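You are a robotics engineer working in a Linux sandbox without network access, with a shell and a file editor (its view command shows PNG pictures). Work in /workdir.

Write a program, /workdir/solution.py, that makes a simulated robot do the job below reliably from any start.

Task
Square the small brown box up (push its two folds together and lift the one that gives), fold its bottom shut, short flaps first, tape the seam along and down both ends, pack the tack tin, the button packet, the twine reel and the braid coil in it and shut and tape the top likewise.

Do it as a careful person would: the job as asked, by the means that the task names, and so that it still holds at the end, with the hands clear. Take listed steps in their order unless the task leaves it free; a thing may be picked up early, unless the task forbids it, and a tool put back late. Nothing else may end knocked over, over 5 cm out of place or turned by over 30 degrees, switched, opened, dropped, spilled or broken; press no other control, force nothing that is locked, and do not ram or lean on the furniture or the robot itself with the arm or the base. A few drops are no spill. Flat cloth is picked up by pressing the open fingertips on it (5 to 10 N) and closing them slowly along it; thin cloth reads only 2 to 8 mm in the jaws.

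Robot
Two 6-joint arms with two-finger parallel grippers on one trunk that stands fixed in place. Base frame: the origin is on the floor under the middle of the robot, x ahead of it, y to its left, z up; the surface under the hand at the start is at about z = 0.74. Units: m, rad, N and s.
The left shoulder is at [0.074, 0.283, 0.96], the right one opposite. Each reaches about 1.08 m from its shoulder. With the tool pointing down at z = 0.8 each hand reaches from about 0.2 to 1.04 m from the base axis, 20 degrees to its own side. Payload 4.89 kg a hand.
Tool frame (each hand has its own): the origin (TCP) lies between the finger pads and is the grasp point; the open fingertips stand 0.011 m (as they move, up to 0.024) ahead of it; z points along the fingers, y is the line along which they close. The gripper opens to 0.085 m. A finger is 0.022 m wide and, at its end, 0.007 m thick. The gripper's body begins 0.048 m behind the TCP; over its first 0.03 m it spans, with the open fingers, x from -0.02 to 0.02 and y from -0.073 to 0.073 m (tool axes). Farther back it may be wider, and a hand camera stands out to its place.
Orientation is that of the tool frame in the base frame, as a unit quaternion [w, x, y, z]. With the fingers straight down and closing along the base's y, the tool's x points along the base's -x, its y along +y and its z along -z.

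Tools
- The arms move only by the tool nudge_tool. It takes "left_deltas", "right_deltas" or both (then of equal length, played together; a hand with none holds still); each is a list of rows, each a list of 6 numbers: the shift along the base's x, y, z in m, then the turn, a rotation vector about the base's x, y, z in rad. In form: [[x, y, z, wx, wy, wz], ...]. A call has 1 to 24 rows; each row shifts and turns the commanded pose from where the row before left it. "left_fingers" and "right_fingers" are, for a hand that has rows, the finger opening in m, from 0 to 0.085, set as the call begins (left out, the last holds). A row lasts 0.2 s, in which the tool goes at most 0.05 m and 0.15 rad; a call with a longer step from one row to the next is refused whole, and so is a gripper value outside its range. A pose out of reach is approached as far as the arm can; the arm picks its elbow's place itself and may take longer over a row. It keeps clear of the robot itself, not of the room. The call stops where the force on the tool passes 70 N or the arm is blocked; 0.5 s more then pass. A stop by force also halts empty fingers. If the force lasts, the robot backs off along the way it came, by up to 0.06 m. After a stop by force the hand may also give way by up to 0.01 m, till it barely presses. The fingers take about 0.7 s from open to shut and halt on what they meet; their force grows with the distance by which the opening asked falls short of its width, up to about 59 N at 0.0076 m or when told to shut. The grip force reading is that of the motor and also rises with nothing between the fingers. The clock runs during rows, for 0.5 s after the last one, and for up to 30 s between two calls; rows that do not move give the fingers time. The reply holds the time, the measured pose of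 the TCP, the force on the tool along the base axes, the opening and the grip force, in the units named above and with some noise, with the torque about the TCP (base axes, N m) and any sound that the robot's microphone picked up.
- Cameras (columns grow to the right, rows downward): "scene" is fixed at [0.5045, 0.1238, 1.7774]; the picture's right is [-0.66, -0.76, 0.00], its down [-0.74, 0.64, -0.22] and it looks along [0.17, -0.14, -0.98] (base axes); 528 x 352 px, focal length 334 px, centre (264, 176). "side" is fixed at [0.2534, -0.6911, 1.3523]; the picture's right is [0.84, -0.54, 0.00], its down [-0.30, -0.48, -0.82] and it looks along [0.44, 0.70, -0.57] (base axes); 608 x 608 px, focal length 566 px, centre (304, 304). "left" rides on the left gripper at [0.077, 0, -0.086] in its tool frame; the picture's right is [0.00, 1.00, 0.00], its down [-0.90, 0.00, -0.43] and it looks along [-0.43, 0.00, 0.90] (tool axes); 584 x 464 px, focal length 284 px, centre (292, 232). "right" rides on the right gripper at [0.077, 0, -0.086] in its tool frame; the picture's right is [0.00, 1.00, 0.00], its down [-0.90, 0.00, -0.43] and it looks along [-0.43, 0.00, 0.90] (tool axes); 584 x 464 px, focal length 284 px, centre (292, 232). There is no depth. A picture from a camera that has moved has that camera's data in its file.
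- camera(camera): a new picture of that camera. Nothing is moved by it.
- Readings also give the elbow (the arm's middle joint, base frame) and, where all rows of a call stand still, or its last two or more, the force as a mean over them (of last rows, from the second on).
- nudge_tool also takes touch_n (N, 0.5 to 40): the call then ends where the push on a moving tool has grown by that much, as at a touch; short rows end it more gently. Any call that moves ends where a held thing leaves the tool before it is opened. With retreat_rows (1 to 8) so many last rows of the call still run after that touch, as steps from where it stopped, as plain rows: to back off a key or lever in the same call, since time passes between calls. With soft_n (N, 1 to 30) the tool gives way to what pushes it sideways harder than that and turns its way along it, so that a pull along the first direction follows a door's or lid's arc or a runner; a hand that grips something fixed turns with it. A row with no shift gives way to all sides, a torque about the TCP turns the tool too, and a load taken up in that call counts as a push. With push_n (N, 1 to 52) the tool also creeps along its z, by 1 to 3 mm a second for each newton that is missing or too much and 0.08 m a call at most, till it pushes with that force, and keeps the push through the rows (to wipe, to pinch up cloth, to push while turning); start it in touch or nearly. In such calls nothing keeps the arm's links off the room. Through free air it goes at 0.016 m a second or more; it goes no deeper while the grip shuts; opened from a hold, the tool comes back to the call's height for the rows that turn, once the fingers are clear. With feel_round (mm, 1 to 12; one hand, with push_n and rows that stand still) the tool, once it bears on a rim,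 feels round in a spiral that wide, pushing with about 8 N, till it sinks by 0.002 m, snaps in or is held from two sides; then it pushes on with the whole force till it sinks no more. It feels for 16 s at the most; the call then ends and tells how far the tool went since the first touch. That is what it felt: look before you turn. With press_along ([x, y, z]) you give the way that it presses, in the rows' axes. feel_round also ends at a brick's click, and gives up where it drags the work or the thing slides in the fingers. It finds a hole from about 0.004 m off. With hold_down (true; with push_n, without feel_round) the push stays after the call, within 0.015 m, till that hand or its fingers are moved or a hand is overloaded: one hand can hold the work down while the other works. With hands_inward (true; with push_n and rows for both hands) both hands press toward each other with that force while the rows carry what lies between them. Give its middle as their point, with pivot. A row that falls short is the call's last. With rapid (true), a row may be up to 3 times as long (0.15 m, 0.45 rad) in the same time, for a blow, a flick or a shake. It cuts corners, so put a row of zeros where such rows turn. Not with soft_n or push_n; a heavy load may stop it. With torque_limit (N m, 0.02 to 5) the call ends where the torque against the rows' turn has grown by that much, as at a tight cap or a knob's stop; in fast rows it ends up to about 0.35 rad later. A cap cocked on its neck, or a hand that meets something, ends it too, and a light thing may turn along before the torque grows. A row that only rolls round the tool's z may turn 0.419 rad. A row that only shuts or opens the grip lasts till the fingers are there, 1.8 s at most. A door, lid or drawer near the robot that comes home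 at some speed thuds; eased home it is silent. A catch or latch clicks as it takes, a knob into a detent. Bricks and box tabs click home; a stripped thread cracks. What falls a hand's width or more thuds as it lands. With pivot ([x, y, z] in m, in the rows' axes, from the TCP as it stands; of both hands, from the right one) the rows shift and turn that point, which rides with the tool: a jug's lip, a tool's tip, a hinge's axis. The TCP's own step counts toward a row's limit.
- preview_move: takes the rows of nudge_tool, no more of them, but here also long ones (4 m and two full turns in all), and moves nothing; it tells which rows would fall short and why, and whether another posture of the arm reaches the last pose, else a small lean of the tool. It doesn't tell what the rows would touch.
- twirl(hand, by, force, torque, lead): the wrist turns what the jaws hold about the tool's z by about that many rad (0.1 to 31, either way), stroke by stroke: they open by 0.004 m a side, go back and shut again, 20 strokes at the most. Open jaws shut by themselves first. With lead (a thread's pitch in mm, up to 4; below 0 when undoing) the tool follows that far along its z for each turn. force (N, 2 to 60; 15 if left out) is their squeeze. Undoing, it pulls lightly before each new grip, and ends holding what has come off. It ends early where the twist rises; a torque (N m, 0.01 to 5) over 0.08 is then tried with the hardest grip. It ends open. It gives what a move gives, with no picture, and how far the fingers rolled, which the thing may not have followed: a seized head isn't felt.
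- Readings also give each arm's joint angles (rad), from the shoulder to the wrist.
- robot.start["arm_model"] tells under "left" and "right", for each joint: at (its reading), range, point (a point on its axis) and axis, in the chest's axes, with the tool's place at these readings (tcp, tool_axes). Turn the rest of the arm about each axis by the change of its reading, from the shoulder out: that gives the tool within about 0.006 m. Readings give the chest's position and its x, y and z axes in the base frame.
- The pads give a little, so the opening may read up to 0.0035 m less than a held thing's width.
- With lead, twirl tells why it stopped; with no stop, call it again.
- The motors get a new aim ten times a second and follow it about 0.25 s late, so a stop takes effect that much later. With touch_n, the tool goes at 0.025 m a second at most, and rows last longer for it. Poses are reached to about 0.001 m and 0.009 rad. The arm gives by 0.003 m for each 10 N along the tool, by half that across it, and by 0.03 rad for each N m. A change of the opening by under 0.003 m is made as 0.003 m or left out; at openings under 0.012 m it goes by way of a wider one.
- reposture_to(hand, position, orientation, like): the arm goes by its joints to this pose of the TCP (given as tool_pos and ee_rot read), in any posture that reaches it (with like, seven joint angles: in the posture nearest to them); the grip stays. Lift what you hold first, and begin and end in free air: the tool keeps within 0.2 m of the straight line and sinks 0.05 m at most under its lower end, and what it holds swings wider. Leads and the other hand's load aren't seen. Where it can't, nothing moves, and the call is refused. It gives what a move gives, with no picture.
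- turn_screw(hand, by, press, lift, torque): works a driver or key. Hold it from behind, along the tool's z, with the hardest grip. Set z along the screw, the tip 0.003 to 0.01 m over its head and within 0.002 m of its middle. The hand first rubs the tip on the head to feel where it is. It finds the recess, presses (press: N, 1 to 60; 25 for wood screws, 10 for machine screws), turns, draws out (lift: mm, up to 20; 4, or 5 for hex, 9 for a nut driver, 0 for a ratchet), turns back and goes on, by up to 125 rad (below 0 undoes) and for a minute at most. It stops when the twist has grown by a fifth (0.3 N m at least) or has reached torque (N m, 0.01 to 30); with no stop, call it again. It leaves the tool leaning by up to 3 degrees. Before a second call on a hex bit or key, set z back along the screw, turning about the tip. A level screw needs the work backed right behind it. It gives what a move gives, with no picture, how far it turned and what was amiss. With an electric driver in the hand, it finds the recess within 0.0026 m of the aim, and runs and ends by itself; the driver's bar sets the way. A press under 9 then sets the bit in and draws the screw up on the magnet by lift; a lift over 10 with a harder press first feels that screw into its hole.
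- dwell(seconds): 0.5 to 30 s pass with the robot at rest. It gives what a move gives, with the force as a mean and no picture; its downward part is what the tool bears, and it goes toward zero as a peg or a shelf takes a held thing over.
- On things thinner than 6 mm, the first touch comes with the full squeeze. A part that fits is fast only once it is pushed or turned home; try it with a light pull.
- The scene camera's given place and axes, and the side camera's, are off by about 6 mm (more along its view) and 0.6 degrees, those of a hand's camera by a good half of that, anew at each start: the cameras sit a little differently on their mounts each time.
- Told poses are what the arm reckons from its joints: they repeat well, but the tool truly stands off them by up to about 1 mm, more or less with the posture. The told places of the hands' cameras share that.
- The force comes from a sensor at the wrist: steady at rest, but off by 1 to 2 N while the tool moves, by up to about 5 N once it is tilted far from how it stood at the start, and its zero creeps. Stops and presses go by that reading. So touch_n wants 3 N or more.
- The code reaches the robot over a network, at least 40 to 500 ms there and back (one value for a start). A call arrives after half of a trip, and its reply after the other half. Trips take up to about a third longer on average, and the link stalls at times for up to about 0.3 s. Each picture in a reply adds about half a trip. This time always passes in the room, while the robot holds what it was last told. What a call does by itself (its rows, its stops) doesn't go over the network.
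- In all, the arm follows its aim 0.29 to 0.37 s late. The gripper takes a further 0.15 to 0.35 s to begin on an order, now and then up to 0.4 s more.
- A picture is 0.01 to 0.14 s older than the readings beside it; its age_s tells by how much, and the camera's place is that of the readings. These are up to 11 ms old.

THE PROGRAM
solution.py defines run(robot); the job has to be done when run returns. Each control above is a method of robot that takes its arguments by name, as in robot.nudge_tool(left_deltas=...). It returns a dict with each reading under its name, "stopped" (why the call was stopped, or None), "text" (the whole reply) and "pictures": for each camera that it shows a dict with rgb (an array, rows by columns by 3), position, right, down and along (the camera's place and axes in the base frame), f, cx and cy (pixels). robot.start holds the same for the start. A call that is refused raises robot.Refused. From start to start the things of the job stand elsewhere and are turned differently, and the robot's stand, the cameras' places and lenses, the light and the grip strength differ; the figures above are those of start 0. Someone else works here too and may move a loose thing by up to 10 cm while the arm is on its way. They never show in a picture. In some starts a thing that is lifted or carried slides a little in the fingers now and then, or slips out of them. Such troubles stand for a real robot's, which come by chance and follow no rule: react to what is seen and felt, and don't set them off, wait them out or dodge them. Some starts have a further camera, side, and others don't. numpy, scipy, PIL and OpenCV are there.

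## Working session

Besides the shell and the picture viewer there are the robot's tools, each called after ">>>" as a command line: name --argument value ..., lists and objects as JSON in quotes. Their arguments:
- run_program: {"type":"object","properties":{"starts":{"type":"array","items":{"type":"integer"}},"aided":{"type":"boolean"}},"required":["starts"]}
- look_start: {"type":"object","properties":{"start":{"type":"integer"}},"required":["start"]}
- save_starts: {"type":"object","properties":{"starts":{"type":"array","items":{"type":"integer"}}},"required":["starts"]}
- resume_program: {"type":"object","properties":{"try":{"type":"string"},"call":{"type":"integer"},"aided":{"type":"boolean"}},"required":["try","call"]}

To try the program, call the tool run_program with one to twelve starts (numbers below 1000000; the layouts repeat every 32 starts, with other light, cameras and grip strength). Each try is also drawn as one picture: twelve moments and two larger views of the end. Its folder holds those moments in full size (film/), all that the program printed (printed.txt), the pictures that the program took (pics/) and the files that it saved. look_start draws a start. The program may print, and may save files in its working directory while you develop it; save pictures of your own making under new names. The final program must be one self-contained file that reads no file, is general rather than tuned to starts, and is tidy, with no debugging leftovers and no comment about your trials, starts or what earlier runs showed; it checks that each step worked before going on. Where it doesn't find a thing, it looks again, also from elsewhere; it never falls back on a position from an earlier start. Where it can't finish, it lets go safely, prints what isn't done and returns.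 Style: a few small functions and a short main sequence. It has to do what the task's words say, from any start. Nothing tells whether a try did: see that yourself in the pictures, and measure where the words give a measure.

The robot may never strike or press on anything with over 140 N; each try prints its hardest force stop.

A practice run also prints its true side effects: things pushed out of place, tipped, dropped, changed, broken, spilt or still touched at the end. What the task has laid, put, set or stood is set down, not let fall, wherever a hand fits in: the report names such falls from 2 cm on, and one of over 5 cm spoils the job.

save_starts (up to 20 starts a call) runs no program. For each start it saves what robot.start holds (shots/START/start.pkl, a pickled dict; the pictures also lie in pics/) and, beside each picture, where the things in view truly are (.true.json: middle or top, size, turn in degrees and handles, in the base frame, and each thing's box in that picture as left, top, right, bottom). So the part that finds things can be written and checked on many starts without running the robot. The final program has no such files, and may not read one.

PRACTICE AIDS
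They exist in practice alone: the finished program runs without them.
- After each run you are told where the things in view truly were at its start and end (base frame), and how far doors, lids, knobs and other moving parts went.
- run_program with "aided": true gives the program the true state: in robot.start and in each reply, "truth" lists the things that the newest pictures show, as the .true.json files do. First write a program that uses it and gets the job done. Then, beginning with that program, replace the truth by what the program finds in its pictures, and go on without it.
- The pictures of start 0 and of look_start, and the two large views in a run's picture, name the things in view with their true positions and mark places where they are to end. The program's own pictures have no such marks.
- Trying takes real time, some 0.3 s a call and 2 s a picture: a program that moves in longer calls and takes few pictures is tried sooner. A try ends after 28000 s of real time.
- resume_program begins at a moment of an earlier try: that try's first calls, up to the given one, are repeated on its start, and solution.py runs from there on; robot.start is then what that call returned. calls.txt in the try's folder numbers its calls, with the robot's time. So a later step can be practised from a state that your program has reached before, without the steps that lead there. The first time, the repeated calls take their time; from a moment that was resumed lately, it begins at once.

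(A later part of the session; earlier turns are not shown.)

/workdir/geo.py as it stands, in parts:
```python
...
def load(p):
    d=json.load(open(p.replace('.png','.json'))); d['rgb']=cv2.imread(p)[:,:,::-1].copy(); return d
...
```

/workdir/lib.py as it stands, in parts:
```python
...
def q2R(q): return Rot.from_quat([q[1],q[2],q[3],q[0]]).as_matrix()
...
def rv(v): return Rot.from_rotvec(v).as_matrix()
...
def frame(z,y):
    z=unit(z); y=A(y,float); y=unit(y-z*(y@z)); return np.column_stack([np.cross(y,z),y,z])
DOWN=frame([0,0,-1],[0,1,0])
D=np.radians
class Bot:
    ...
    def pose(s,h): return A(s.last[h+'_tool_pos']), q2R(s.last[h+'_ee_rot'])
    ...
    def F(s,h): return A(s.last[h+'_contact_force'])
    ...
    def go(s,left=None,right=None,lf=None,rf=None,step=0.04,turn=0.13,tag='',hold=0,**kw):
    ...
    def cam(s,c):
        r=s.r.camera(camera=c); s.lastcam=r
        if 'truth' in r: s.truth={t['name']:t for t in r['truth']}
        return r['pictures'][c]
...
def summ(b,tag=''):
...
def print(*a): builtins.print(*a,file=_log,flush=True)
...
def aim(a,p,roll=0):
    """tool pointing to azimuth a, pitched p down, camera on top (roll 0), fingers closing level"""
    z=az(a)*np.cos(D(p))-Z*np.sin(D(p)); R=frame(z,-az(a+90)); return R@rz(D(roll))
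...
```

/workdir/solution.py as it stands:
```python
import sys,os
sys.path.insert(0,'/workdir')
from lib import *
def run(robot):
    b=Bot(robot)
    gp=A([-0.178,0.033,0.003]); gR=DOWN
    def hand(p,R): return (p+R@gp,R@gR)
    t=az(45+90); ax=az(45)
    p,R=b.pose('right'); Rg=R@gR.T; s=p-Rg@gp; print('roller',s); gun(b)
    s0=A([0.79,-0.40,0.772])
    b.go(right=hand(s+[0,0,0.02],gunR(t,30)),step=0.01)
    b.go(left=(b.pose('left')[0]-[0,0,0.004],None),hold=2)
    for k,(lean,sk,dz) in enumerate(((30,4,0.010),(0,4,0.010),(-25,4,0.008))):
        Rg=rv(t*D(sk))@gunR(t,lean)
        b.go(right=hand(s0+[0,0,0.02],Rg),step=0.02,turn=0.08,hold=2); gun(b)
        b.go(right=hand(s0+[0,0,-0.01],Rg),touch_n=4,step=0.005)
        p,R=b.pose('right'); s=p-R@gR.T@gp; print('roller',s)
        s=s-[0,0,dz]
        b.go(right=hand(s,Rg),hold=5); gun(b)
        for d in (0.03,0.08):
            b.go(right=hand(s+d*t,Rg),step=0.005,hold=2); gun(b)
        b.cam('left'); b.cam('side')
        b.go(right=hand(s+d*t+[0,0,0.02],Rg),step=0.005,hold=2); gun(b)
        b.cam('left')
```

View /workdir/v/a.png

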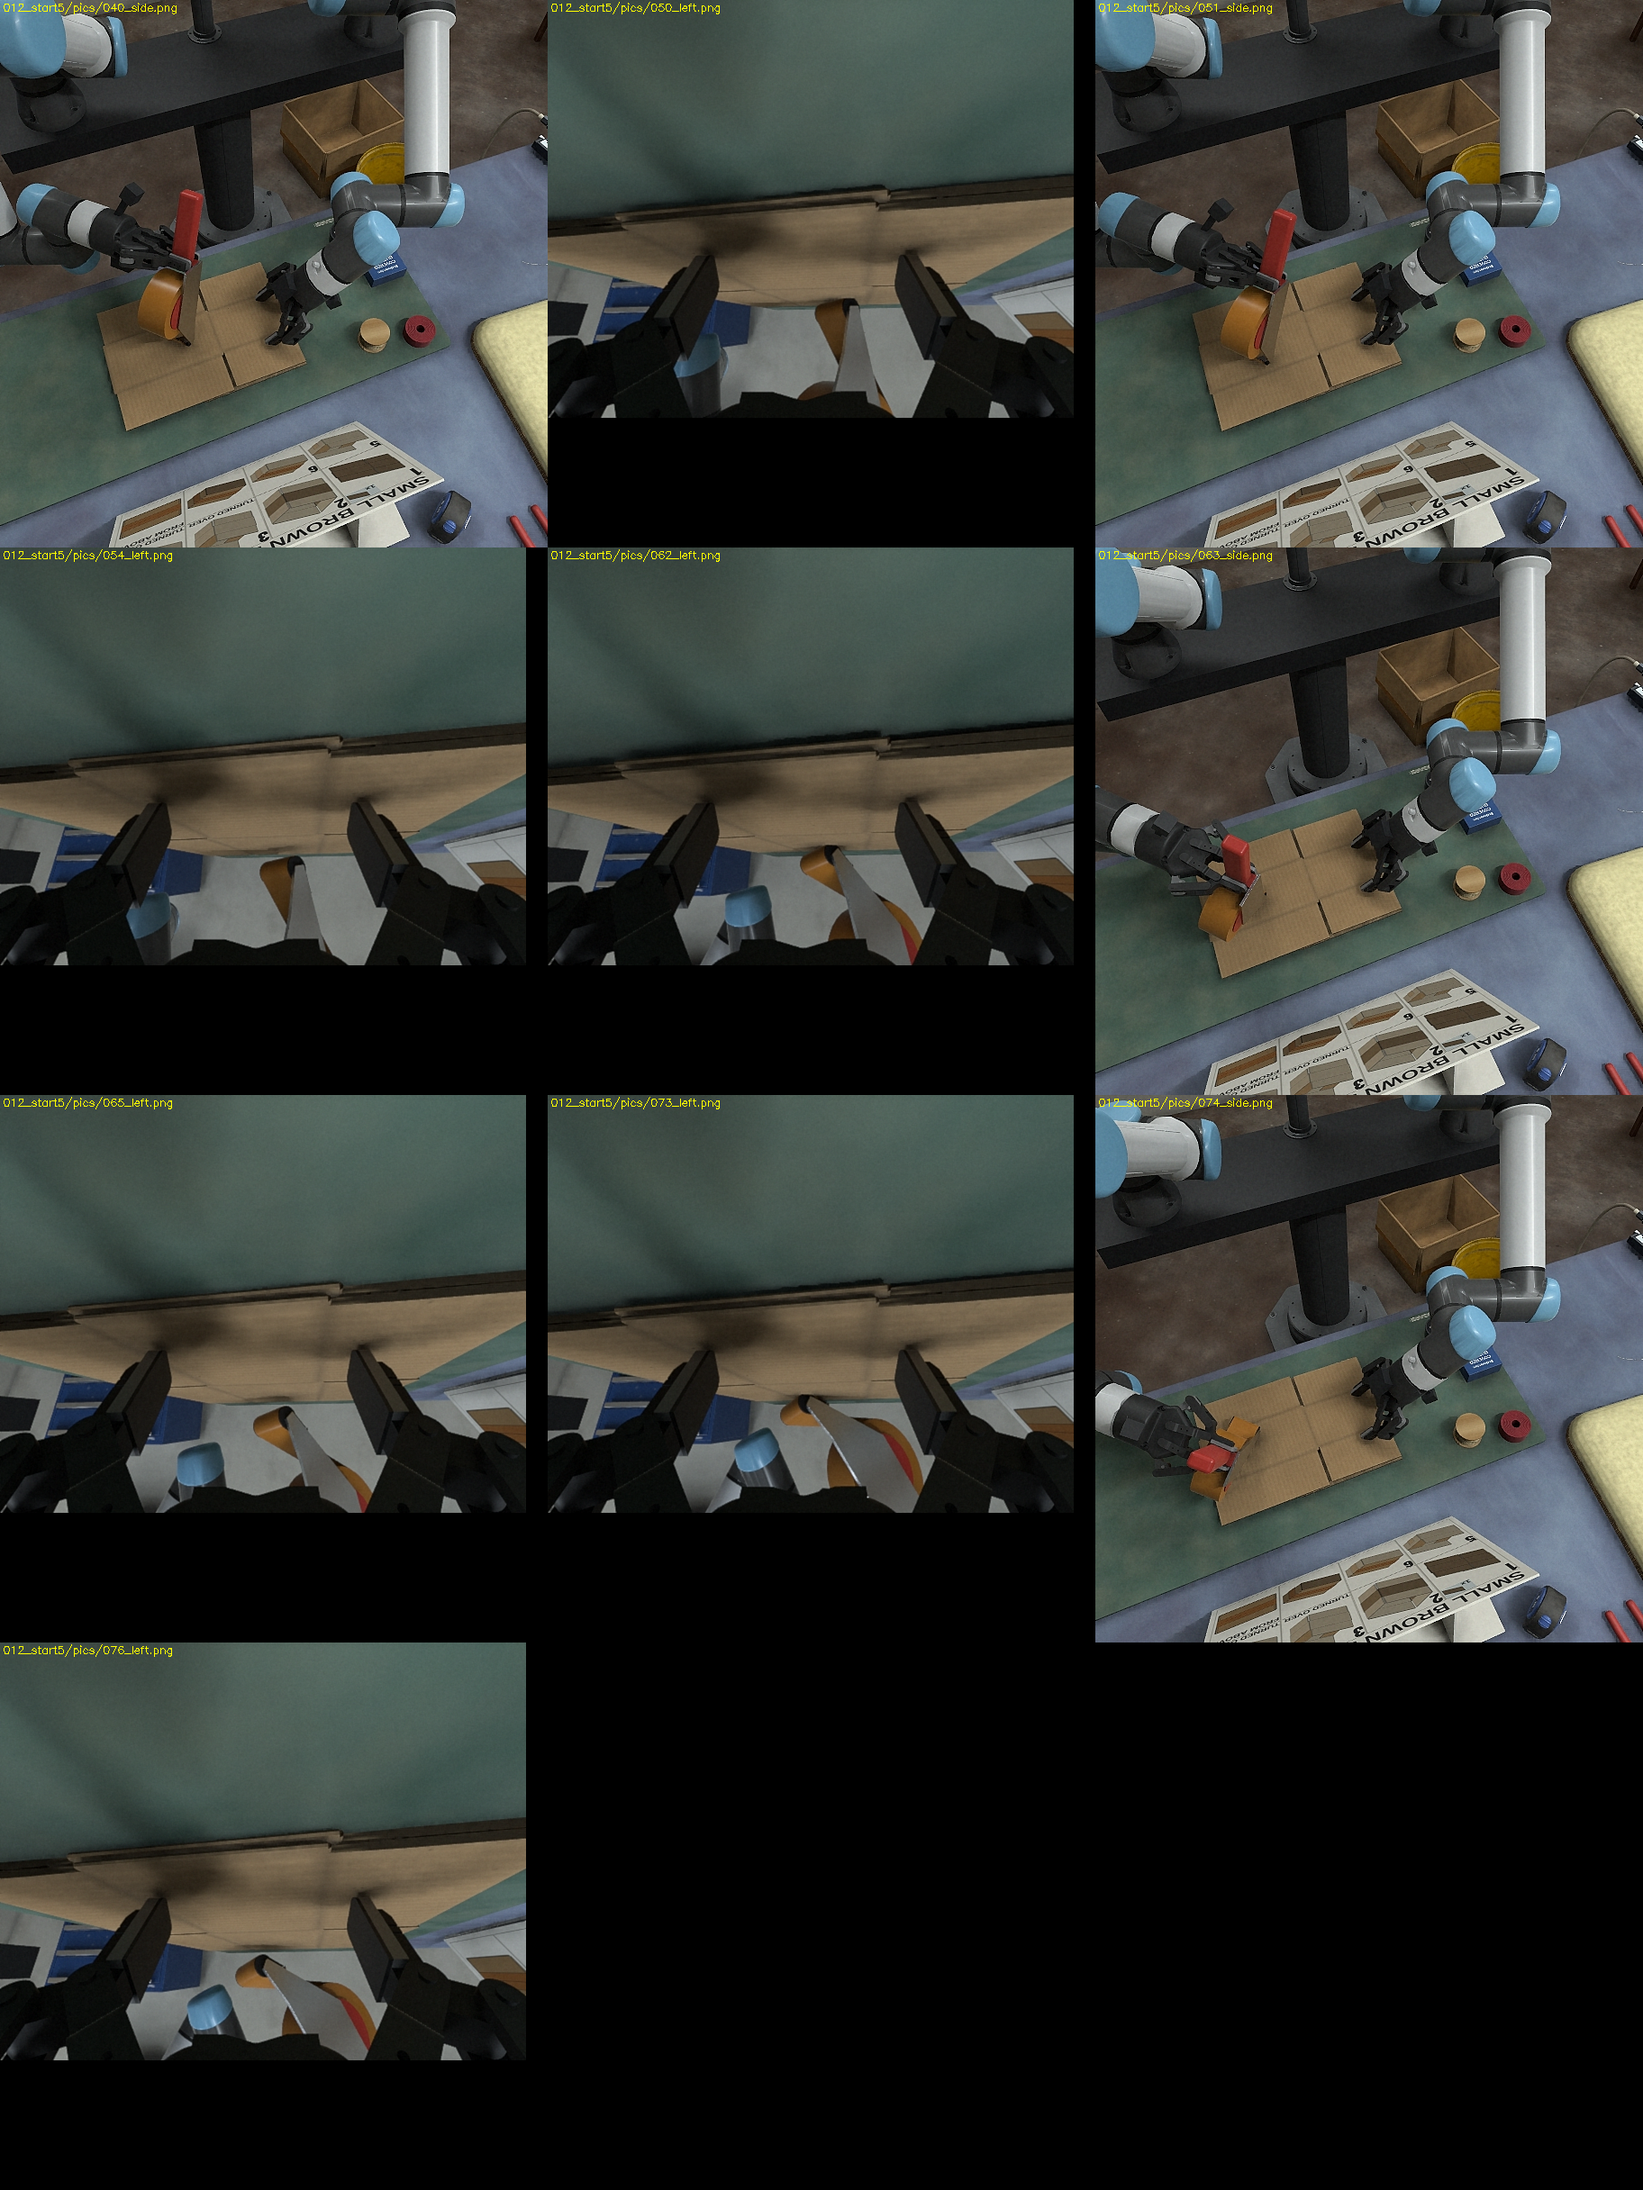

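```bash
cd /workdir; cat runs/007_start5/solution.py; cat runs/008_start5/solution.py; grep -v '^   TR' runs/008_start5/log.txt | cut -c1-250 | head -60; grep TR runs/008_start5/log.txt | cut -c1-200|tail -20; cat runs/008_start5/calls.txt | tr '\n' ';'
```

```text
import sys,os
sys.path.insert(0,'/workdir')
from lib import *
def run(robot):
    b=Bot(robot); summ(b)
    c=A([0.725,-0.21,0]); z0=0.746
    RL=frame([0,0,-1],[1,0,0])
    RR=frame([0,0,-1],[-1,0,0])
    pl=c+[0,0.1+0.018,z0+0.0225]; pr=c+[0,-0.24-0.018,z0+0.0225]
    b.go(left=[(pl+[0,0,0.1],RL),(pl,RL)],right=[(pr+[0,0,0.1],RR),(pr,RR)],lf=0.05,rf=0.05)
    pl=pl-[0,0.006,0]; pr=pr+[0,0.006,0]
    for i in range(9):
        pl=pl-[0,0.002,0]; pr=pr+[0,0.002,0]
        b.go(left=(pl,RL),right=(pr,RR),hold=2); summ(b)
        if b.F('right')[1]<-45: break
    for i in range(6):
        pr=pr+[0,0.0002,0.002]
        b.go(right=(pr,RR),hold=2); summ(b)
import sys,os
sys.path.insert(0,'/workdir')
from lib import *
def run(robot):
    b=Bot(robot); summ(b)
    RL=frame([0,0,-1],[1,0,0])
    RR=frame([0,0,-1],[-1,0,0])
    def at(a,pre=0): a=D(a); return A([0.725,-0.31-0.14*np.cos(a)-0.004*np.sin(a)-0.011+pre,0.75+0.14*np.sin(a)-0.004*np.cos(a)+0.018])
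    # commanded poses as the earlier calls left them
    b.cmd['left']=(A([0.725,-0.116,0.7685]),RL); b.cmd['right']=(A([0.725,-0.4428,0.7805]),RR)
    pl=A([0.725,-0.099,0.7685])
    b.go(left=(pl-[0,0.003,0],RL),right=(at(12,0.003),RR),step=0.003,hold=2); summ(b)
    a0=12
    for a1 in (20,30,50):
        b.go(left=(pl+[0,0.003*np.sin(D(a1)),0],RL),right=[(at(a),RR) for a in np.linspace(a0,a1,5)[1:]],hold=2,tag=str(a1)); a0=a1; summ(b)
    def leftp(l,h,y):
        R=frame([0,-np.sin(D(l)),-np.cos(D(l))],[1,0,0]); return (A([0.725,y,h])-R@[-0.011,0,0.021],R)
    b.go(left=[leftp(l,0.7475+0.022*np.sin(D(l)),-0.107-0.004*l/40) for l in (10,20,30,40)]); summ(b)
    for a1 in (70,90):
        b.go(left=leftp(40,0.762,-0.111+(a1-50)/40*0.005),right=[(at(a),RR) for a in np.linspace(a0,a1,5)[1:]],hold=2,tag=str(a1)); a0=a1; summ(b)
    b.cam('side')
    for a1 in (80,70,60,45,30,90):
        b.go(right=[(at(a),RR) for a in np.linspace(a0,a1,5)[1:]],hold=2,tag=str(a1)); a0=a1; summ(b)
    b.cam('side')
t=27.0  | l p=[ 0.726  -0.0987  0.7683] err=[ 1.   3.3 -0.2]/0.009 F=[0.1 8.1 1.5] w=0.0504 g=0 | r p=[ 0.7252 -0.4588  0.7939] err=[ 0.2 -3.   0.7]/0.009 F=[-0.2 -9.5 -0.2] w=0.0504 g=0
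t=28.9 20 | l p=[ 0.7255 -0.0962  0.7683] err=[ 0.5  1.8 -0.2]/0.006 F=[-0.7  4.5  0.2] w=0.0504 g=0 | r p=[ 0.7246 -0.4558  0.8123] err=[-0.4 -1.9  0.2]/0.005 F=[ 1.  -5.4 -0.5] w=0.0504 g=1
t=30.9 30 | l p=[ 0.7255 -0.0935  0.7682] err=[ 0.5  4.  -0.3]/0.008 F=[-1.6 10.1  1. ] w=0.0504 g=0 | r p=[ 0.726  -0.4485  0.8364] err=[ 1.  -4.3  1.9]/0.010 F=[  0.4 -11.8   1.6] w=0.0504 g=0
t=32.9 50 | l p=[ 0.7248 -0.0953  0.7681] err=[-0.2  1.4 -0.4]/0.004 F=[-0.1  3.2 -1.5] w=0.0504 g=0 | r p=[ 0.7246 -0.415   0.8729] err=[-0.4 -0.9  0.2]/0.002 F=[ 0.6 -4.1  0.7] w=0.0504 g=0
t=35.2  | l p=[ 0.7253 -0.0877  0.7715] err=[0.3 1.4 0.8]/0.002 F=[ 1.2  0.8 -2.3] w=0.0504 g=0
t=37.2 70 | l p=[ 0.7254 -0.086   0.7712] err=[0.4 0.6 0.2]/0.004 F=[ 1.1  0.8 -2.5] w=0.0504 g=0 | r p=[ 0.725  -0.3725  0.8986] err=[0.  0.1 0.4]/0.003 F=[-0.1 -3.   0.7] w=0.0504 g=1
t=39.2 90 | l p=[ 0.7254 -0.0835  0.7709] err=[ 0.4  0.6 -0.1]/0.004 F=[ 1.  -0.2 -2.2] w=0.0504 g=0 | r p=[ 0.7255 -0.3252  0.9084] err=[ 0.5 -0.2  0.4]/0.003 F=[-0.2 -1.8  0.5] w=0.0504 g=0
t=41.3 80 | r p=[ 0.7253 -0.3492  0.9057] err=[0.3 0.  0.5]/0.003 F=[ 1.1 -1.2 -0.1] w=0.0504 g=0
t=43.3 70 | r p=[ 0.7252 -0.3729  0.8992] err=[ 0.2 -0.3  1. ]/0.004 F=[-0.3 -1.1  0.5] w=0.0504 g=0
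t=45.2 60 | r p=[ 0.7251 -0.3945  0.8874] err=[ 0.1 -0.   0.2]/0.004 F=[-0.1 -0.7 -0.4] w=0.0504 g=0
t=47.2 45 | r p=[ 0.7252 -0.4228  0.8647] err=[0.2 0.  0.5]/0.004 F=[ 0.2 -0.9 -0.3] w=0.0504 g=0
t=49.2 30 | r p=[ 0.7254 -0.4442  0.8346] err=[0.4 0.  0.1]/0.004 F=[-0.4 -0.1  0.4] w=0.0504 g=0
t=51.2 90 | r p=[ 0.7248 -0.3245  0.9099] err=[-0.2  0.5  1.9]/0.000 F=[ 0.9 -1.8  2.4] w=0.0504 g=0
   TR   lw=8.3 kw=171.7 lb=0.0 lt=0.0 kt=0.0 kb=0.0 fb=0.0 ft=0.0 | B [0.728, -0.21, 0.748] yaw -90.0 tilt 0 | in [0.686, -0.21, 0.819] -90.0
   TR   lw=11.6 lb=0.0 kw=168.4 lt=0.0 kt=0.0 kb=0.0 fb=0.0 ft=0.0 | B [0.726, -0.21, 0.748] yaw -90.0 tilt 0 | in [0.684, -0.21, 0.82] -90.0
   TR   lw=5.7 lb=0.0 lt=0.0 kw=174.3 fb=0.0 ft=0.0 kt=0.0 kb=0.0 | B [0.726, -0.208, 0.758] yaw -90.0 tilt 6 | in [0.684, -0.2, 0.829] -90.0
   TR   lw=5.7 lb=0.0 lt=0.0 kw=174.3 fb=0.0 ft=0.0 kt=0.0 kb=0.0 | B [0.726, -0.204, 0.765] yaw -90.0 tilt 10 | in [0.684, -0.191, 0.836] -90.0
   TR   lw=47.5 lb=0.0 lt=0.0 kw=132.5 fb=0.0 kt=0.0 kb=0.0 ft=0.0 | B [0.725, -0.208, 0.75] yaw -90.0 tilt 1 | in [0.683, -0.207, 0.821] -90.0
   TR   lw=52.8 lb=0.0 kw=127.2 lt=0.0 kt=0.0 kb=0.0 fb=0.0 ft=0.0 | B [0.726, -0.209, 0.756] yaw -90.0 tilt 4 | in [0.683, -0.214, 0.827] -90.0
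   TR   lw=72.3 lb=0.0 lt=0.0 kw=107.7 kt=0.0 kb=0.0 fb=0.0 ft=0.0 | B [0.726, -0.208, 0.756] yaw -90.0 tilt 3 | in [0.683, -0.212, 0.827] -90.0
   TR   lw=91.9 lb=0.0 lt=0.0 kw=88.1 kt=0.0 kb=0.0 fb=0.0 ft=0.0 | B [0.726, -0.206, 0.756] yaw -90.0 tilt 4 | in [0.684, -0.211, 0.827] -90.0
   TR   lw=81.4 rw=81.4 lb=0.0 lt=0.0 kw=98.6 rt=-0.0 kt=0.0 kb=0.0 fb=0.0 ft=0.0 | B [0.726, -0.206, 0.756] yaw -90.0 tilt 3 | in [0.683, -0.21, 0.827] -90.0
   TR   lw=70.8 rw=70.8 lb=0.0 lt=0.0 kw=109.2 rt=-0.0 kt=0.0 kb=0.0 fb=0.0 ft=0.0 | B [0.726, -0.206, 0.756] yaw -90.0 tilt 3 | in [0.683, -0.209, 0.828] -90.0
   TR   lw=60.8 rw=60.8 lb=0.0 lt=0.0 kw=119.2 rt=-0.0 kt=0.0 kb=0.0 fb=0.0 ft=0.0 | B [0.726, -0.205, 0.755] yaw -90.0 tilt 3 | in [0.683, -0.209, 0.827] -90.0
   TR   lw=44.0 rw=44.0 kw=136.0 lb=0.0 lt=0.0 rt=-0.0 kb=0.0 kt=0.0 fb=0.0 ft=0.0 | B [0.726, -0.205, 0.754] yaw -90.0 tilt 4 | in [0.684, -0.21, 0.826] -90.0
   TR   lw=37.2 rw=37.2 lb=0.0 lt=0.0 kw=142.8 rt=-0.0 kb=0.0 fb=0.0 kt=0.0 ft=0.0 | B [0.726, -0.205, 0.754] yaw -90.0 tilt 3 | in [0.684, -0.21, 0.825] -90.0
   TR   lw=91.1 rw=91.1 lb=0.0 lt=0.0 kw=88.9 rt=-0.0 kb=0.0 kt=0.0 fb=0.0 ft=0.0 | B [0.726, -0.206, 0.755] yaw -90.0 tilt 4 | in [0.684, -0.211, 0.826] -90.0
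1 4.0 s nudge_tool;2 5.4 s nudge_tool;3 6.7 s nudge_tool;4 8.1 s nudge_tool;5 9.4 s nudge_tool;6 10.8 s nudge_tool;7 12.2 s nudge_tool;8 13.5 s nudge_tool;9 14.9 s nudge_tool;10 16.2 s nudge_tool;11 17.6 s nudge_tool;12 19.0 s nudge_tool;13 20.3 s nudge_tool;14 21.7 s nudge_tool;15 23.1 s nudge_tool;16 24.4 s nudge_tool;17 27.0 s nudge_tool;18 28.9 s nudge_tool;19 30.9 s nudge_tool;20 32.9 s nudge_tool;21 35.2 s nudge_tool;22 37.2 s nudge_tool;23 39.2 s nudge_tool;24 39.3 s camera;25 41.3 s nudge_tool;26 43.3 s nudge_tool;27 45.2 s nudge_tool;28 47.2 s nudge_tool;29 49.2 s nudge_tool;30 51.2 s nudge_tool;31 51.3 s camera;
```

```bash
cd /workdir; python3 -c "
import pickle,numpy as np
s=pickle.load(open('shots/5/start.pkl','rb'))
print(s.keys())
for h in('left','right'):
    m=s['arm_model'][h]; print(h); 
    for k,v in m.items():
        if isinstance(v,list) and isinstance(v[0],dict):
            for j in v: print('  ',j)
        else: print('  ',k,v)
for i in range(32):
    s=pickle.load(open(f'shots/{i}/start.pkl','rb')); print(i,s['chest position'],s['left_tool_pos'],s['right_tool_pos'],s['left_ee_rot'],s['right_ee_rot']) if i%4==0 else 0
"
```

```text
dict_keys(['stopped', 'text', 'time_s', 'left_tool_pos', 'left_ee_rot', 'left_contact_force', 'left_wrist_torque', 'left_grip_width', 'left_grip_force', 'left_joint angles', 'left_elbow', 'right_tool_pos', 'right_ee_rot', 'right_contact_force', 'right_wrist_torque', 'right_grip_width', 'right_grip_force', 'right_joint angles', 'right_elbow', 'chest position', 'chest axes', 'pictures', 'arm_model'])
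left
   at [0.0672, 0.31905, 0.0, 1.51495, 1.83399, 1.5708, 0.0672]
   range [[-2.96706, 2.96706], [-1.65806, 1.95477], [0.0, 0.0], [0.03491, 2.86234], [-1.15192, 4.76475], [-2.96706, 2.96706], [-3.05433, 3.05433]]
   point [[0.06, 0.42, 0.0], [0.0507, 0.2823, 0.0], [0.0507, 0.2823, 0.0], [0.1926, 0.4041, 0.4035], [0.5702, 0.3786, 0.3016], [0.5617, 0.2519, 0.3016], [0.6614, 0.2452, 0.2016]]
   axis [[0.0, 0.0, -1.0], [0.0671, 0.9977, 0.0], [0.0, 0.0, 0.0], [0.0671, 0.9977, 0.0], [-0.0671, -0.9977, 0.0], [0.9977, -0.0671, 0.0], [0.0, 0.0, 1.0]]
   slides [False, False, False, False, False, False, False]
   tcp [0.6614, 0.2452, 0.0595]
   tool_axes [[-1.0, 0.0, 0.0], [0.0, 1.0, 0.0], [0.0, 0.0, -1.0]]
right
   at [-0.19932, 0.32917, 0.0, 1.51791, 1.84743, 1.57184, -0.19914]
   range [[-2.96706, 2.96706], [-1.65806, 1.95477], [0.0, 0.0], [0.03491, 2.86234], [-1.15192, 4.76475], [-2.96706, 2.96706], [-3.05433, 3.05433]]
   point [[0.06, -0.42, 0.0], [0.0873, -0.2847, 0.0], [0.0873, -0.2847, 0.0], [0.196, -0.4403, 0.4022], [0.5657, -0.515, 0.2953], [0.5909, -0.3905, 0.2953], [0.6889, -0.4104, 0.1953]]
   axis [[0.0, 0.0, 1.0], [0.1979, 0.9802, 0.0], [0.0, 0.0, 0.0], [0.1979, 0.9802, 0.0], [-0.1979, -0.9802, 0.0], [-0.9802, 0.1979, -0.0003], [0.0, -0.0011, -1.0]]
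   slides [False, False, False, False, False, False, False]
   tcp [0.6889, -0.4106, 0.0532]
   tool_axes [[-1.0, 0.0, 0.0], [0.0, 1.0, -0.0011], [0.0, -0.0011, -1.0]]
0 [0.0002, 0.0, 0.9599] [0.6965, 0.3501, 1.0029] [0.6729, -0.2482, 0.9998] [0.0, 0.0, 1.0, 0.0] [0.001, 0.001, 1.0, 0.0]
4 [-0.0001, -0.0, 0.96] [0.5471, 0.1213, 1.0339] [0.673, -0.3625, 1.0703] [0.0, 0.0, 1.0, 0.0] [0.0, 0.0, 1.0, -0.001]
8 [-0.0, -0.0001, 0.96] [0.6313, 0.17, 1.0468] [0.4858, -0.2789, 1.0783] [0.0, 0.0, 1.0, 0.0] [0.0, 0.0, 1.0, 0.0]
12 [-0.0, -0.0, 0.9598] [0.5933, 0.1433, 1.0425] [0.534, -0.2999, 1.0365] [0.0, 0.0, 1.0, 0.0] [0.0, 0.0, 1.0, 0.0]
16 [-0.0002, -0.0001, 0.96] [0.5852, 0.1679, 1.0612] [0.5833, -0.4355, 1.0356] [0.0, 0.0, 1.0, 0.0] [0.001, 0.0, 1.0, 0.0]
20 [0.0001, -0.0001, 0.9602] [0.5364, 0.1633, 1.0217] [0.5568, -0.2625, 1.0715] [0.0, 0.0, 1.0, 0.0] [0.0, 0.0, 1.0, 0.0]
24 [0.0, -0.0, 0.9599] [0.5866, 0.1695, 1.0827] [0.6291, -0.2617, 1.0685] [0.0, 0.0, 1.0, 0.0] [0.0, 0.0, 1.0, 0.0]
28 [0.0, 0.0001, 0.9601] [0.6705, 0.2567, 1.0765] [0.6423, -0.3504, 1.0571] [0.0, 0.0, 1.0, 0.0] [0.0, 0.0, 1.0, 0.0]
```

View /workdir/runs/008_start5/pics/041_side.png

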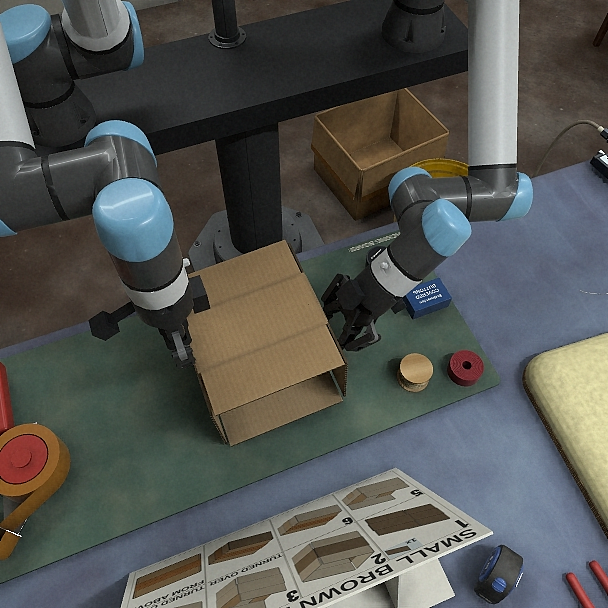

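```bash
cd /workdir; cat > kin.py <<'EOF'
"""offline arm model: analytic IK in the start posture family, capsules for clearance"""
import numpy as np
from scipy.spatial.transform import Rotation as Rot
A=np.array; Z=A([0,0,1.])
def wrap(a): return (a+np.pi)%(2*np.pi)-np.pi
def ik(h,P,R,flip=False):
    s=1 if h=='left' else -1
    S=A([0.06,0.42*s,0.96]); z=R[:,2]; W=P-0.242*z; d=W-S
    r=np.hypot(d[0],d[1]); a=np.arctan2(d[1],d[0])+s*np.arcsin(0.134/r)
    f=A([np.cos(a),np.sin(a),0]); n=A([-f[1],f[0],0])
    j6=np.arccos(np.clip(-s*n@z,-1,1))
    u=np.cross(z,n); nu=np.linalg.norm(u); u=u/max(nu,1e-9)
    if flip: u=-u; j6=-j6
    W2=W-0.1*u; W1=W2+s*0.127*n
    x,y=(W2-S)@f,(W2-S)@Z; L=np.hypot(x,y)
    c=(L*L-0.425**2-0.392**2)/(2*0.425*0.392); j4=np.arccos(np.clip(c,-1,1))
    j2=np.arctan2(x,y)-np.arctan2(0.392*np.sin(j4),0.425+0.392*np.cos(j4))
    j5=j2+j4+np.arctan2(u@Z,u@f)
    j7=np.arctan2(np.cross(u,-R[:,0])@z,u@-R[:,0])*(-s)
    E=S-s*0.007*n+0.425*(f*np.sin(j2)+Z*np.cos(j2))
    return dict(q=A([-s*a,j2,j4,j5,j6,j7]),L=L,S=S,E=E,W1=W1,W2=W2,W=W,n=n*s,u=u,P=P,R=R)
def caps(k):
    n,u,P,R=k['n'],k['u'],k['P'],k['R']; t=lambda *v:P+R@A(v)
    return {'upper':(k['S']-0.131*n,k['E']-0.131*n,0.06),'fore':(k['E'],k['W1'],0.045),'w1':(k['W1']+0.02*n,k['W2'],0.042),
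            'w2':(k['W2']-0.03*u,k['W'],0.042),'w3':(k['W']-0.03*R[:,2],t(0,0,-0.115),0.04),
            'cam':(t(0.082,-0.008,-0.08),t(0.082,0.008,-0.08),0.022),'bx':(t(-0.038,-0.015,-0.082),t(-0.038,0.015,-0.082),0.02),
            'kn':(t(0,-0.04,-0.05),t(0,0.04,-0.05),0.022)}
def segd(a,b,c,d):
    s=np.linspace(0,1,12)[:,None]; X=a+(b-a)*s; Y=c+(d-c)*s
    return np.linalg.norm(X[:,None]-Y[None],axis=2).min()
def gap(k1,k2):
    return min((round(segd(a,b,c,d)-r-q,3),n,m) for n,(a,b,r) in caps(k1).items() for m,(c,d,q) in caps(k2).items())
def low(k,edge):
    out=(9,'')
    for n,(a,b,r) in caps(k).items():
        X=a+(b-a)*np.linspace(0,1,12)[:,None]
        d=np.where(X[:,0]>edge,X[:,2]-0.746,np.hypot(X[:,0]-edge,np.maximum(X[:,2]-0.74,0)))-r
        out=min(out,(round(d.min(),3),n))
    return out
def show(h,P,R,edge=0.53,tag=''):
    k=ik(h,A(P,float),R); print(tag,h,'q',np.round(k['q'],2),'L %.3f'%k['L'],'low',low(k,edge)); return k
EOF
python3 - <<'EOF'
import os; os.chdir('/tmp')
import sys; sys.path.insert(0,'/workdir')
from lib import *
import builtins; print=builtins.print
from kin import *
show('left',[0.7407,-0.1497,0.7697],q2R([0.22, 0.721, 0.604, -0.259])); print([0.37, 1.107, 1.03, 2.3, 0.894, -1.319])
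show('right',[0.6676,-0.2707,0.9417],q2R([-0.087, 0.557, 0.436, 0.702])); print([-0.361, 0.901, 2.026, 4.499, 0.421, 2.604])
for a,p,r in((-30,25,0),(-30,40,90),(-30,40,-90),(0,25,0),(-15,45,90),(-15,45,-90)):
    R=aim(a,p,r); show('left',A([0.622,-0.21,0.752])-R[:,2]*0.024,R,tag=str((a,p,r)))
EOF
```

```text
 left q [ 0.37  1.11  1.03  2.3   0.89 -1.32] L 0.711 low (np.float64(0.011), 'cam')
[0.37, 1.107, 1.03, 2.3, 0.894, -1.319]
 right q [-0.36  0.9   2.03  4.5   0.42  2.6 ] L 0.433 low (np.float64(0.037), 'w2')
[-0.361, 0.901, 2.026, 4.499, 0.421, 2.604]
(-30, 25, 0) left q [ 0.75  1.17  1.52  3.81  1.77 -3.05] L 0.592 low (np.float64(-0.004), 'bx')
(-30, 40, 90) left q [0.73 1.03 1.54 3.44 1.73 1.71] L 0.586 low (np.float64(0.001), 'kn')
(-30, 40, -90) left q [ 0.73  1.03  1.54  3.44  1.73 -1.43] L 0.586 low (np.float64(0.001), 'kn')
(0, 25, 0) left q [ 0.91  1.23  1.27  3.43  2.37 -2.64] L 0.658 low (np.float64(0.01), 'bx')
(-15, 45, 90) left q [0.8  1.02 1.45 3.18 1.94 1.97] L 0.612 low (np.float64(0.008), 'kn')
(-15, 45, -90) left q [ 0.8   1.02  1.45  3.18  1.94 -1.17] L 0.612 low (np.float64(0.008), 'kn')
```

```bash
cd /workdir; cat > solution.py <<'EOF'
import sys,os
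sys.path.insert(0,'/workdir')
from lib import *
def run(robot):
    b=Bot(robot); summ(b)
    c=A([0.725,-0.21,0]); z0=0.746; hy=-0.31
    RL=frame([0,0,-1],[1,0,0])
    def hook(p,be):
        R=rv([D(be),0,0])@DOWN
        return (A(p)-R@[0,-0.0425,0.011],R)
    def at(a,pre=0,dz=0): a=D(a); return A([0.725,hy-0.14*np.cos(a)-0.004*np.sin(a)+pre,0.7495+0.14*np.sin(a)-0.002*(1-np.cos(a))+dz])
    pl=c+[0,0.1+0.018,z0+0.0225]; pr=A([0.725,-0.457,0.7495])
    b.go(left=[(pl+[0,0,0.1],RL),(pl,RL)],right=[hook(pr+[0,0,0.1],15),hook(pr,15)],lf=0.05,rf=0.085,hold=1)
    pl=pl-[0,0.006,0]; pr=pr+[0,0.006,0]
    for i in range(9):
        pl=pl-[0,0.003,0]; pr=pr+[0,0.003,0]
        b.go(left=(pl,RL),right=hook(pr,15),hold=2); summ(b)
        if b.F('right')[1]<-40: break
    pre=pr[1]+0.45; pl0=-0.099; prel=pl0-pl[1]
    a0=0
    for a1,k in ((4,1),(8,0.9),(14,0.7),(22,0.5),(35,0.3),(50,0.1)):
        b.go(left=(A([0.725,pl0-prel*k,pl[2]]),RL),right=[hook(at(a,pre*k),15) for a in np.linspace(a0,a1,5)[1:]],hold=2,tag=str(a1)); a0=a1; summ(b)
    def leftp(l,h,y):
        R=frame([0,-np.sin(D(l)),-np.cos(D(l))],[1,0,0]); return (A([0.725,y,h])-R@[-0.011,0,0.021],R)
    b.go(left=[leftp(l,0.7475+0.022*np.sin(D(l)),-0.110+0.002*l/35) for l in (10,20,30,35)]); summ(b)
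    for a1 in (70,90):
        b.go(left=leftp(35,0.760,-0.108+(a1-50)/40*0.002),right=[hook(at(a),15) for a in np.linspace(a0,a1,5)[1:]],hold=2,tag=str(a1)); a0=a1; summ(b)
    b.cam('side')
    b.go(right=hook(at(90,-0.004,-0.03),15),touch_n=8,step=0.004); summ(b)
    p,R=b.pose('right'); dz=(p+R@[0,-0.0425,0.011]-at(90))[2]-0.003; print('dz',dz)
    b.go(right=hook(at(90,-0.004,dz),15),hold=2); summ(b)
    b.go(left=[leftp(35,0.80,-0.06),leftp(35,0.95,0.05)]); summ(b)
    for a1 in (100,115,130,145):
        b.go(right=[hook(at(a,-0.004,dz),15) for a in np.linspace(a0,a1,5)[1:]],hold=2,tag=str(a1)); a0=a1; summ(b)
    b.cam('side')
    for a1 in (130,115,100):
        b.go(right=[hook(at(a,-0.004,dz+0.004),15) for a in np.linspace(a0,a1,5)[1:]],hold=2,tag=str(a1)); a0=a1; summ(b)
    b.go(right=hook(at(100,-0.03,0.02),15),hold=2); summ(b)
    b.go(right=hook(at(100,-0.08,0.12),15),hold=12); summ(b)
    b.cam('side')
EOF
```

```text
(no output)
```

>>> run_program --starts '[5]' --aided true

```text
start 5: the program ran to its end; ended at 55 s after 31 calls; force stops 0; side effects: none; picture: runs/013_start5/film.png
truly, at the start (base frame, m): small brown box middle [0.725, -0.21, 0.748], turned -90.0 degrees; tack tin middle [0.617, 0.068, 0.761], turned 115.0 degrees; small brown box inside top [0.683, -0.21, 0.819], turned -90.0 degrees; button packet middle [0.72, 0.11, 0.761], turned -90.0 degrees; twine reel middle [0.845, 0.021, 0.765], turned 82.0 degrees; braid coil middle [0.867, 0.107, 0.758], turned -62.0 degrees; small brown box back wall middle [0.725, -0.35, 0.757], turned to 178.0 degrees (shut 90.0, open 0.0); small brown box back bottom flap middle [0.641, -0.35, 0.757], turned to 0.0 degrees (shut 90.0, open 0.0); small brown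 box back top flap middle [0.809, -0.35, 0.757], turned to 0.0 degrees (shut 90.0, open 0.0); packing board middle [0.73, -0.28, 0.743], turned -90.0 degrees; red tape gun middle [0.728, -0.605, 0.775], turned 0.0 degrees; small brown box front bottom flap middle [0.641, -0.21, 0.748], turned to 0.0 degrees (shut 90.0, open 0.0); small brown box left wall middle [0.725, -0.18, 0.754], turned to 2.0 degrees (shut 90.0, open 0.0); small brown box left bottom flap middle [0.645, -0.18, 0.754], turned to 0.0 degrees (shut 90.0, open 0.0); small brown box front top flap middle [0.809, -0.21, 0.748], turned to 0.0 degrees (shut 90.0, open 0.0); small brown box left top flap middle [0.805, -0.18, 0.754], turned to 0.0 degrees (shut 90.0, open 0.0)
truly, at the end (base frame, m): small brown box middle [0.724, -0.139, 0.748], turned -90.0 degrees; tack tin middle [0.617, 0.068, 0.761], turned 115.0 degrees; small brown box inside top [0.682, -0.139, 0.819], turned -90.0 degrees; button packet middle [0.72, 0.11, 0.761], turned -90.0 degrees; twine reel middle [0.845, 0.021, 0.765], turned 82.0 degrees; braid coil middle [0.867, 0.107, 0.758], turned -62.0 degrees; small brown box back wall middle [0.724, -0.266, 0.81], turned to 155.3 degrees (shut 90.0, open 0.0); small brown box back top flap middle [0.808, -0.266, 0.81], turned to 0.0 degrees (shut 90.0, open 0.0); small brown box back bottom flap middle [0.64, -0.266, 0.81], turned to 0.0 degrees (shut 90.0, open 0.0); small brown box left wall middle [0.724, -0.101, 0.781], turned to 24.7 degrees (shut 90.0, open 0.0); small brown box right wall middle [0.724, -0.303, 0.777], turned to 24.7 degrees (shut 90.0, open 0.0); small brown box left top flap middle [0.804, -0.101, 0.781], turned to 0.0 degrees (shut 90.0, open 0.0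); small brown box left bottom flap middle [0.644, -0.102, 0.781], turned to 0.0 degrees (shut 90.0, open 0.0); small brown box right top flap middle [0.804, -0.303, 0.777], turned to -0.0 degrees (shut 90.0, open 0.0); small brown box right bottom flap middle [0.644, -0.303, 0.777], turned to -0.0 degrees (shut 90.0, open 0.0); packing board middle [0.73, -0.28, 0.743], turned -90.0 degrees
truly, parts that move: small brown box back wall turns from 90 (shut) to 0 (open) degrees: 178 at the start, 88.6 to 178 on the way, 155.3 at the end; small brown box back bottom flap turns from 90 (shut) to 0 (open) degrees: 0 at the start, 0 to 0 on the way, 0 at the end; small brown box back top flap turns from 90 (shut) to 0 (open) degrees: 0 at the start, 0 to 0 on the way, 0 at the end; small brown box front bottom flap turns from 90 (shut) to 0 (open) degrees: 0 at the start, 0 to 0 on the way, 0 at the end; small brown box left wall turns from 90 (shut) to 0 (open) degrees: 2 at the start, 2 to 91.4 on the way, 24.7 at the end; small brown box left bottom flap turns from 90 (shut) to 0 (open) degrees: 0 at the start, 0 to 0 on the way, 0 at the end; small brown box front top flap turns from 90 (shut) to 0 (open) degrees: 0 at the start, 0 to 0 on the way, 0 at the end; small brown box left top flap turns from 90 (shut) to 0 (open) degrees: 0 at the start, 0 to 0 on the way, 0 at the end
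```

```bash
cd /workdir; sed -E 's/ (lb|lt|kt|kb|fb|ft|rt|rb)=-?0\.[0-9]//g; s/\| in .*//; s/ w=0.0504 g=[0-9]//' runs/013_start5/log.txt | cut -c1-220
```

```text
   TR   kw=178.0 lw=2.0 | B [0.725, -0.21, 0.748] yaw -90.0 tilt 0 
t=4.2  | l p=[ 0.7252 -0.0911  0.7691] err=[0.2 0.9 0.6]/0.002 F=[0.1 0.3 0.3] | r p=[ 0.7252 -0.4186  0.7717] err=[0.2 0.2 0.6]/0.004 F=[ 0.3 -0.4  0.6] w=0.0852 g=0
t=5.5  | l p=[ 0.7252 -0.0986  0.7689] err=[0.2 2.4 0.4]/0.006 F=[0.1 6.4 0.9] | r p=[ 0.7249 -0.4107  0.7712] err=[-0.1 -0.9  0.1]/0.003 F=[ 0.3 -5.7 -1.5] w=0.0852 g=0
   TR   kw=178.0 lw=2.0 | B [0.725, -0.21, 0.748] yaw -90.0 tilt 0 
t=6.9  | l p=[ 0.7259 -0.0993  0.7689] err=[0.9 4.7 0.4]/0.013 F=[-1.  12.6  2.2] | r p=[ 0.7256 -0.4105  0.7719] err=[ 0.6 -3.7  0.8]/0.009 F=[ -0.2 -12.8  -0.3] w=0.0856 g=1
   TR   kw=178.0 lw=2.0 | B [0.726, -0.21, 0.748] yaw -90.0 tilt 0 
t=8.3  | l p=[ 0.7261 -0.0996  0.769 ] err=[1.1 7.4 0.5]/0.018 F=[-1.5 20.5  2.9] | r p=[ 0.7258 -0.4104  0.7728] err=[ 0.8 -6.6  1.7]/0.015 F=[  0.4 -20.7  -0.3] w=0.0856 g=1
   TR   kw=178.0 lw=2.0 | B [0.726, -0.21, 0.748] yaw -90.0 tilt 0 
t=9.6  | l p=[ 0.7264 -0.0999  0.7693] err=[ 1.4 10.1  0.8]/0.026 F=[-0.9 27.9  4. ] | r p=[ 0.7259 -0.4102  0.7729] err=[ 0.9 -9.4  1.8]/0.023 F=[  0.6 -26.6  -0.1] w=0.0856 g=1
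   TR   kw=178.0 lw=2.0 | B [0.726, -0.21, 0.749] yaw -90.0 tilt 0 
t=11.0  | l p=[ 0.7274 -0.0999  0.7691] err=[ 2.4 13.1  0.6]/0.034 F=[-2.6 36.3  4. ] | r p=[ 0.7265 -0.4102  0.7737] err=[  1.5 -12.4   2.6]/0.030 F=[  0.6 -36.2  -0.6] w=0.0856 g=2
   TR   kw=178.0 lw=2.0 | B [0.727, -0.21, 0.749] yaw -90.0 tilt 1 
t=12.4  | l p=[ 0.7278 -0.1002  0.7692] err=[ 2.8 15.8  0.7]/0.040 F=[-3.3 43.8  5. ] | r p=[ 0.726  -0.4102  0.7739] err=[  1.  -15.4   2.8]/0.038 F=[  1.1 -42.6  -0.6] w=0.0856 g=1
   TR   kw=178.0 lw=2.0 | B [0.727, -0.211, 0.749] yaw -90.0 tilt 1 
t=14.3 4 | l p=[ 0.7278 -0.1004  0.7693] err=[ 2.8 15.6  0.8]/0.040 F=[-2.7 43.3  4.9] | r p=[ 0.7263 -0.4098  0.7842] err=[  1.3 -15.1   3.3]/0.038 F=[  1.2 -41.8   1.2] w=0.0856 g=1
   TR   kw=178.0 lw=2.0 | B [0.727, -0.211, 0.752] yaw -90.0 tilt 3 
t=16.3 8 | l p=[ 0.7278 -0.1003  0.7693] err=[ 2.8 14.   0.8]/0.034 F=[-1.1 39.3  3.5] | r p=[ 0.7267 -0.4094  0.7938] err=[  1.7 -13.7   3.2]/0.036 F=[ -0.3 -37.5   1.8] w=0.0856 g=2
   TR   kw=178.0 lw=2.0 | B [0.727, -0.211, 0.755] yaw -90.0 tilt 4 
t=18.3 14 | l p=[ 0.7277 -0.0997  0.7689] err=[ 2.7 11.2  0.4]/0.026 F=[-0.1 30.5  3. ] | r p=[ 0.7268 -0.4079  0.8079] err=[  1.8 -11.2   3. ]/0.030 F=[  0.2 -31.6   3. ] w=0.0856 g=2
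   TR   kw=178.0 lw=2.0 | B [0.727, -0.21, 0.759] yaw -90.0 tilt 6 
t=20.2 22 | l p=[ 0.7269 -0.0987  0.7689] err=[1.9 8.8 0.4]/0.023 F=[ 0.7 25.2  3.5] | r p=[ 0.7262 -0.4042  0.827 ] err=[ 1.2 -9.6  3.6]/0.026 F=[  1.1 -26.8   3.4] w=0.0856 g=2
   TR   kw=178.0 lw=2.0 | B [0.727, -0.209, 0.765] yaw -90.0 tilt 10 
t=22.2 35 | l p=[ 0.7267 -0.0951  0.7689] err=[1.7 9.  0.4]/0.023 F=[-0.8 24.7  3. ] | r p=[ 0.7266 -0.3942  0.856 ] err=[  1.6 -10.5   4.9]/0.034 F=[ -0.3 -28.5   6.6] w=0.0856 g=2
   TR   kw=178.0 lw=2.0 | B [0.726, -0.204, 0.773] yaw -90.0 tilt 15 
t=24.2 50 | l p=[ 0.7266 -0.0891  0.7687] err=[ 1.6 11.6  0.2]/0.027 F=[-1.7 31.   3.6] | r p=[ 0.7274 -0.3778  0.8862] err=[  2.4 -14.7   8.5]/0.052 F=[  0.3 -38.4  13.5] w=0.0856 g=2
   TR   kw=178.0 lw=2.0 | B [0.727, -0.195, 0.782] yaw -90.0 tilt 20 
t=26.3  | l p=[ 0.7255 -0.0857  0.7718] err=[0.5 1.2 0.8]/0.006 F=[ 1.1  1.9 -2.6]
   TR   kw=129.5 lw=50.5 | B [0.725, -0.207, 0.757] yaw -90.0 tilt 2 
t=28.3 70 | l p=[ 0.7254 -0.085   0.7713] err=[0.4 0.9 0.4]/0.006 F=[ 1.1  1.  -2.5] | r p=[ 0.725  -0.3232  0.902 ] err=[0.  0.2 0.6]/0.003 F=[ 0.8 -2.6  0.6] w=0.0852 g=1
   TR   kw=109.5 lw=70.5 | B [0.725, -0.206, 0.756] yaw -90.0 tilt 2 
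t=30.3 90 | l p=[ 0.725  -0.0841  0.771 ] err=[0.  0.8 0.1]/0.006 F=[ 0.8  0.3 -2.8] | r p=[ 0.725  -0.2757  0.9094] err=[0.  0.1 0.3]/0.003 F=[-0.3 -2.  -0.1] w=0.0852 g=0
   TR   kw=88.6 lw=91.4 | B [0.725, -0.206, 0.755] yaw -90.0 tilt 4 
t=32.3  | r p=[ 0.7252 -0.2777  0.8962] err=[0. 0. 0.]/0.000 F=[-0.2 -1.3  2. ] w=0.0856 g=0 STOP: stopped in row 6 (right hand): the force on the tool changed by as much as was asked; the commanded pose now lies on the 
   TR   kw=90.2 lw=89.8 rw=89.8 | B [0.725, -0.206, 0.754] yaw -90.0 tilt 3 
dz -0.016342547365075673
t=33.7  | r p=[ 0.7256 -0.2789  0.8959] err=[0.6 0.9 3.1]/0.003 F=[ 0.8 -1.6  5.9] w=0.0856 g=1
   TR   kw=90.8 lw=89.2 rw=89.2 | B [0.725, -0.205, 0.754] yaw -90.0 tilt 3 
t=35.9  | l p=[0.7246 0.0726 0.9604] err=[-0.4  1.5 -0.5]/0.004 F=[ 1.2 -1.1 -1.2]
   TR   kw=139.0 rw=41.0 lw=41.0 | B [0.724, -0.143, 0.748] yaw -90.0 tilt 0 
t=37.8 100 | r p=[ 0.7246 -0.2546  0.8905] err=[-0.4  0.8  0.2]/0.011 F=[-0.2 -0.1 -0.7] w=0.0852 g=0
   TR   kw=139.0 rw=41.0 lw=41.0 | B [0.724, -0.143, 0.748] yaw -90.0 tilt 0 
t=39.8 115 | r p=[ 0.7247 -0.2199  0.8792] err=[-0.3  0.4  0.4]/0.011 F=[-0.8 -0.6 -0.1] w=0.0852 g=0
   TR   kw=139.0 rw=41.0 lw=41.0 | B [0.724, -0.143, 0.748] yaw -90.0 tilt 0 
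t=41.7 130 | r p=[ 0.7251 -0.1884  0.859 ] err=[0.1 0.5 0.3]/0.011 F=[ 0.  -0.4 -0.6] w=0.0852 g=0
   TR   kw=143.5 lw=36.5 rw=36.5 | B [0.724, -0.143, 0.748] yaw -90.0 tilt 0 
t=43.7 145 | r p=[ 0.7251 -0.162   0.8317] err=[0.1 1.4 0.3]/0.012 F=[ 0.1 -0.2  0.6] w=0.0852 g=0
   TR   lw=23.7 kw=156.3 rw=23.7 | B [0.724, -0.139, 0.748] yaw -90.0 tilt 0 
t=45.8 130 | r p=[ 0.7253 -0.1884  0.8633] err=[0.3 0.5 0.6]/0.011 F=[ 0.3 -0.4 -1.1] w=0.0852 g=0
   TR   kw=155.3 lw=24.7 | B [0.724, -0.139, 0.748] yaw -90.0 tilt 0 
t=47.8 115 | r p=[ 0.7252 -0.2198  0.8826] err=[ 0.2  0.5 -0.2]/0.011 F=[-0.9  0.9 -1.1] w=0.0852 g=0
   TR   kw=155.3 lw=24.7 | B [0.724, -0.139, 0.748] yaw -90.0 tilt 0 
t=49.8 100 | r p=[ 0.7248 -0.2546  0.8948] err=[-0.2  0.8  0.5]/0.011 F=[-0.8  0.3 -0.5] w=0.0852 g=0
   TR   kw=155.3 lw=24.7 | B [0.724, -0.139, 0.748] yaw -90.0 tilt 0 
t=51.3  | r p=[ 0.7247 -0.2809  0.9267] err=[-0.3  0.5  0. ]/0.011 F=[ 0.1  0.2 -0.9] w=0.0852 g=0
   TR   kw=155.3 lw=24.7 | B [0.724, -0.139, 0.748] yaw -90.0 tilt 0 
t=55.1  | r p=[ 0.7248 -0.3306  1.0267] err=[-0.2  0.8  0. ]/0.011 F=[ 0.2  0.1 -1.1] w=0.0852 g=0
   TR   kw=155.3 lw=24.7 | B [0.724, -0.139, 0.748] yaw -90.0 tilt 0 
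```

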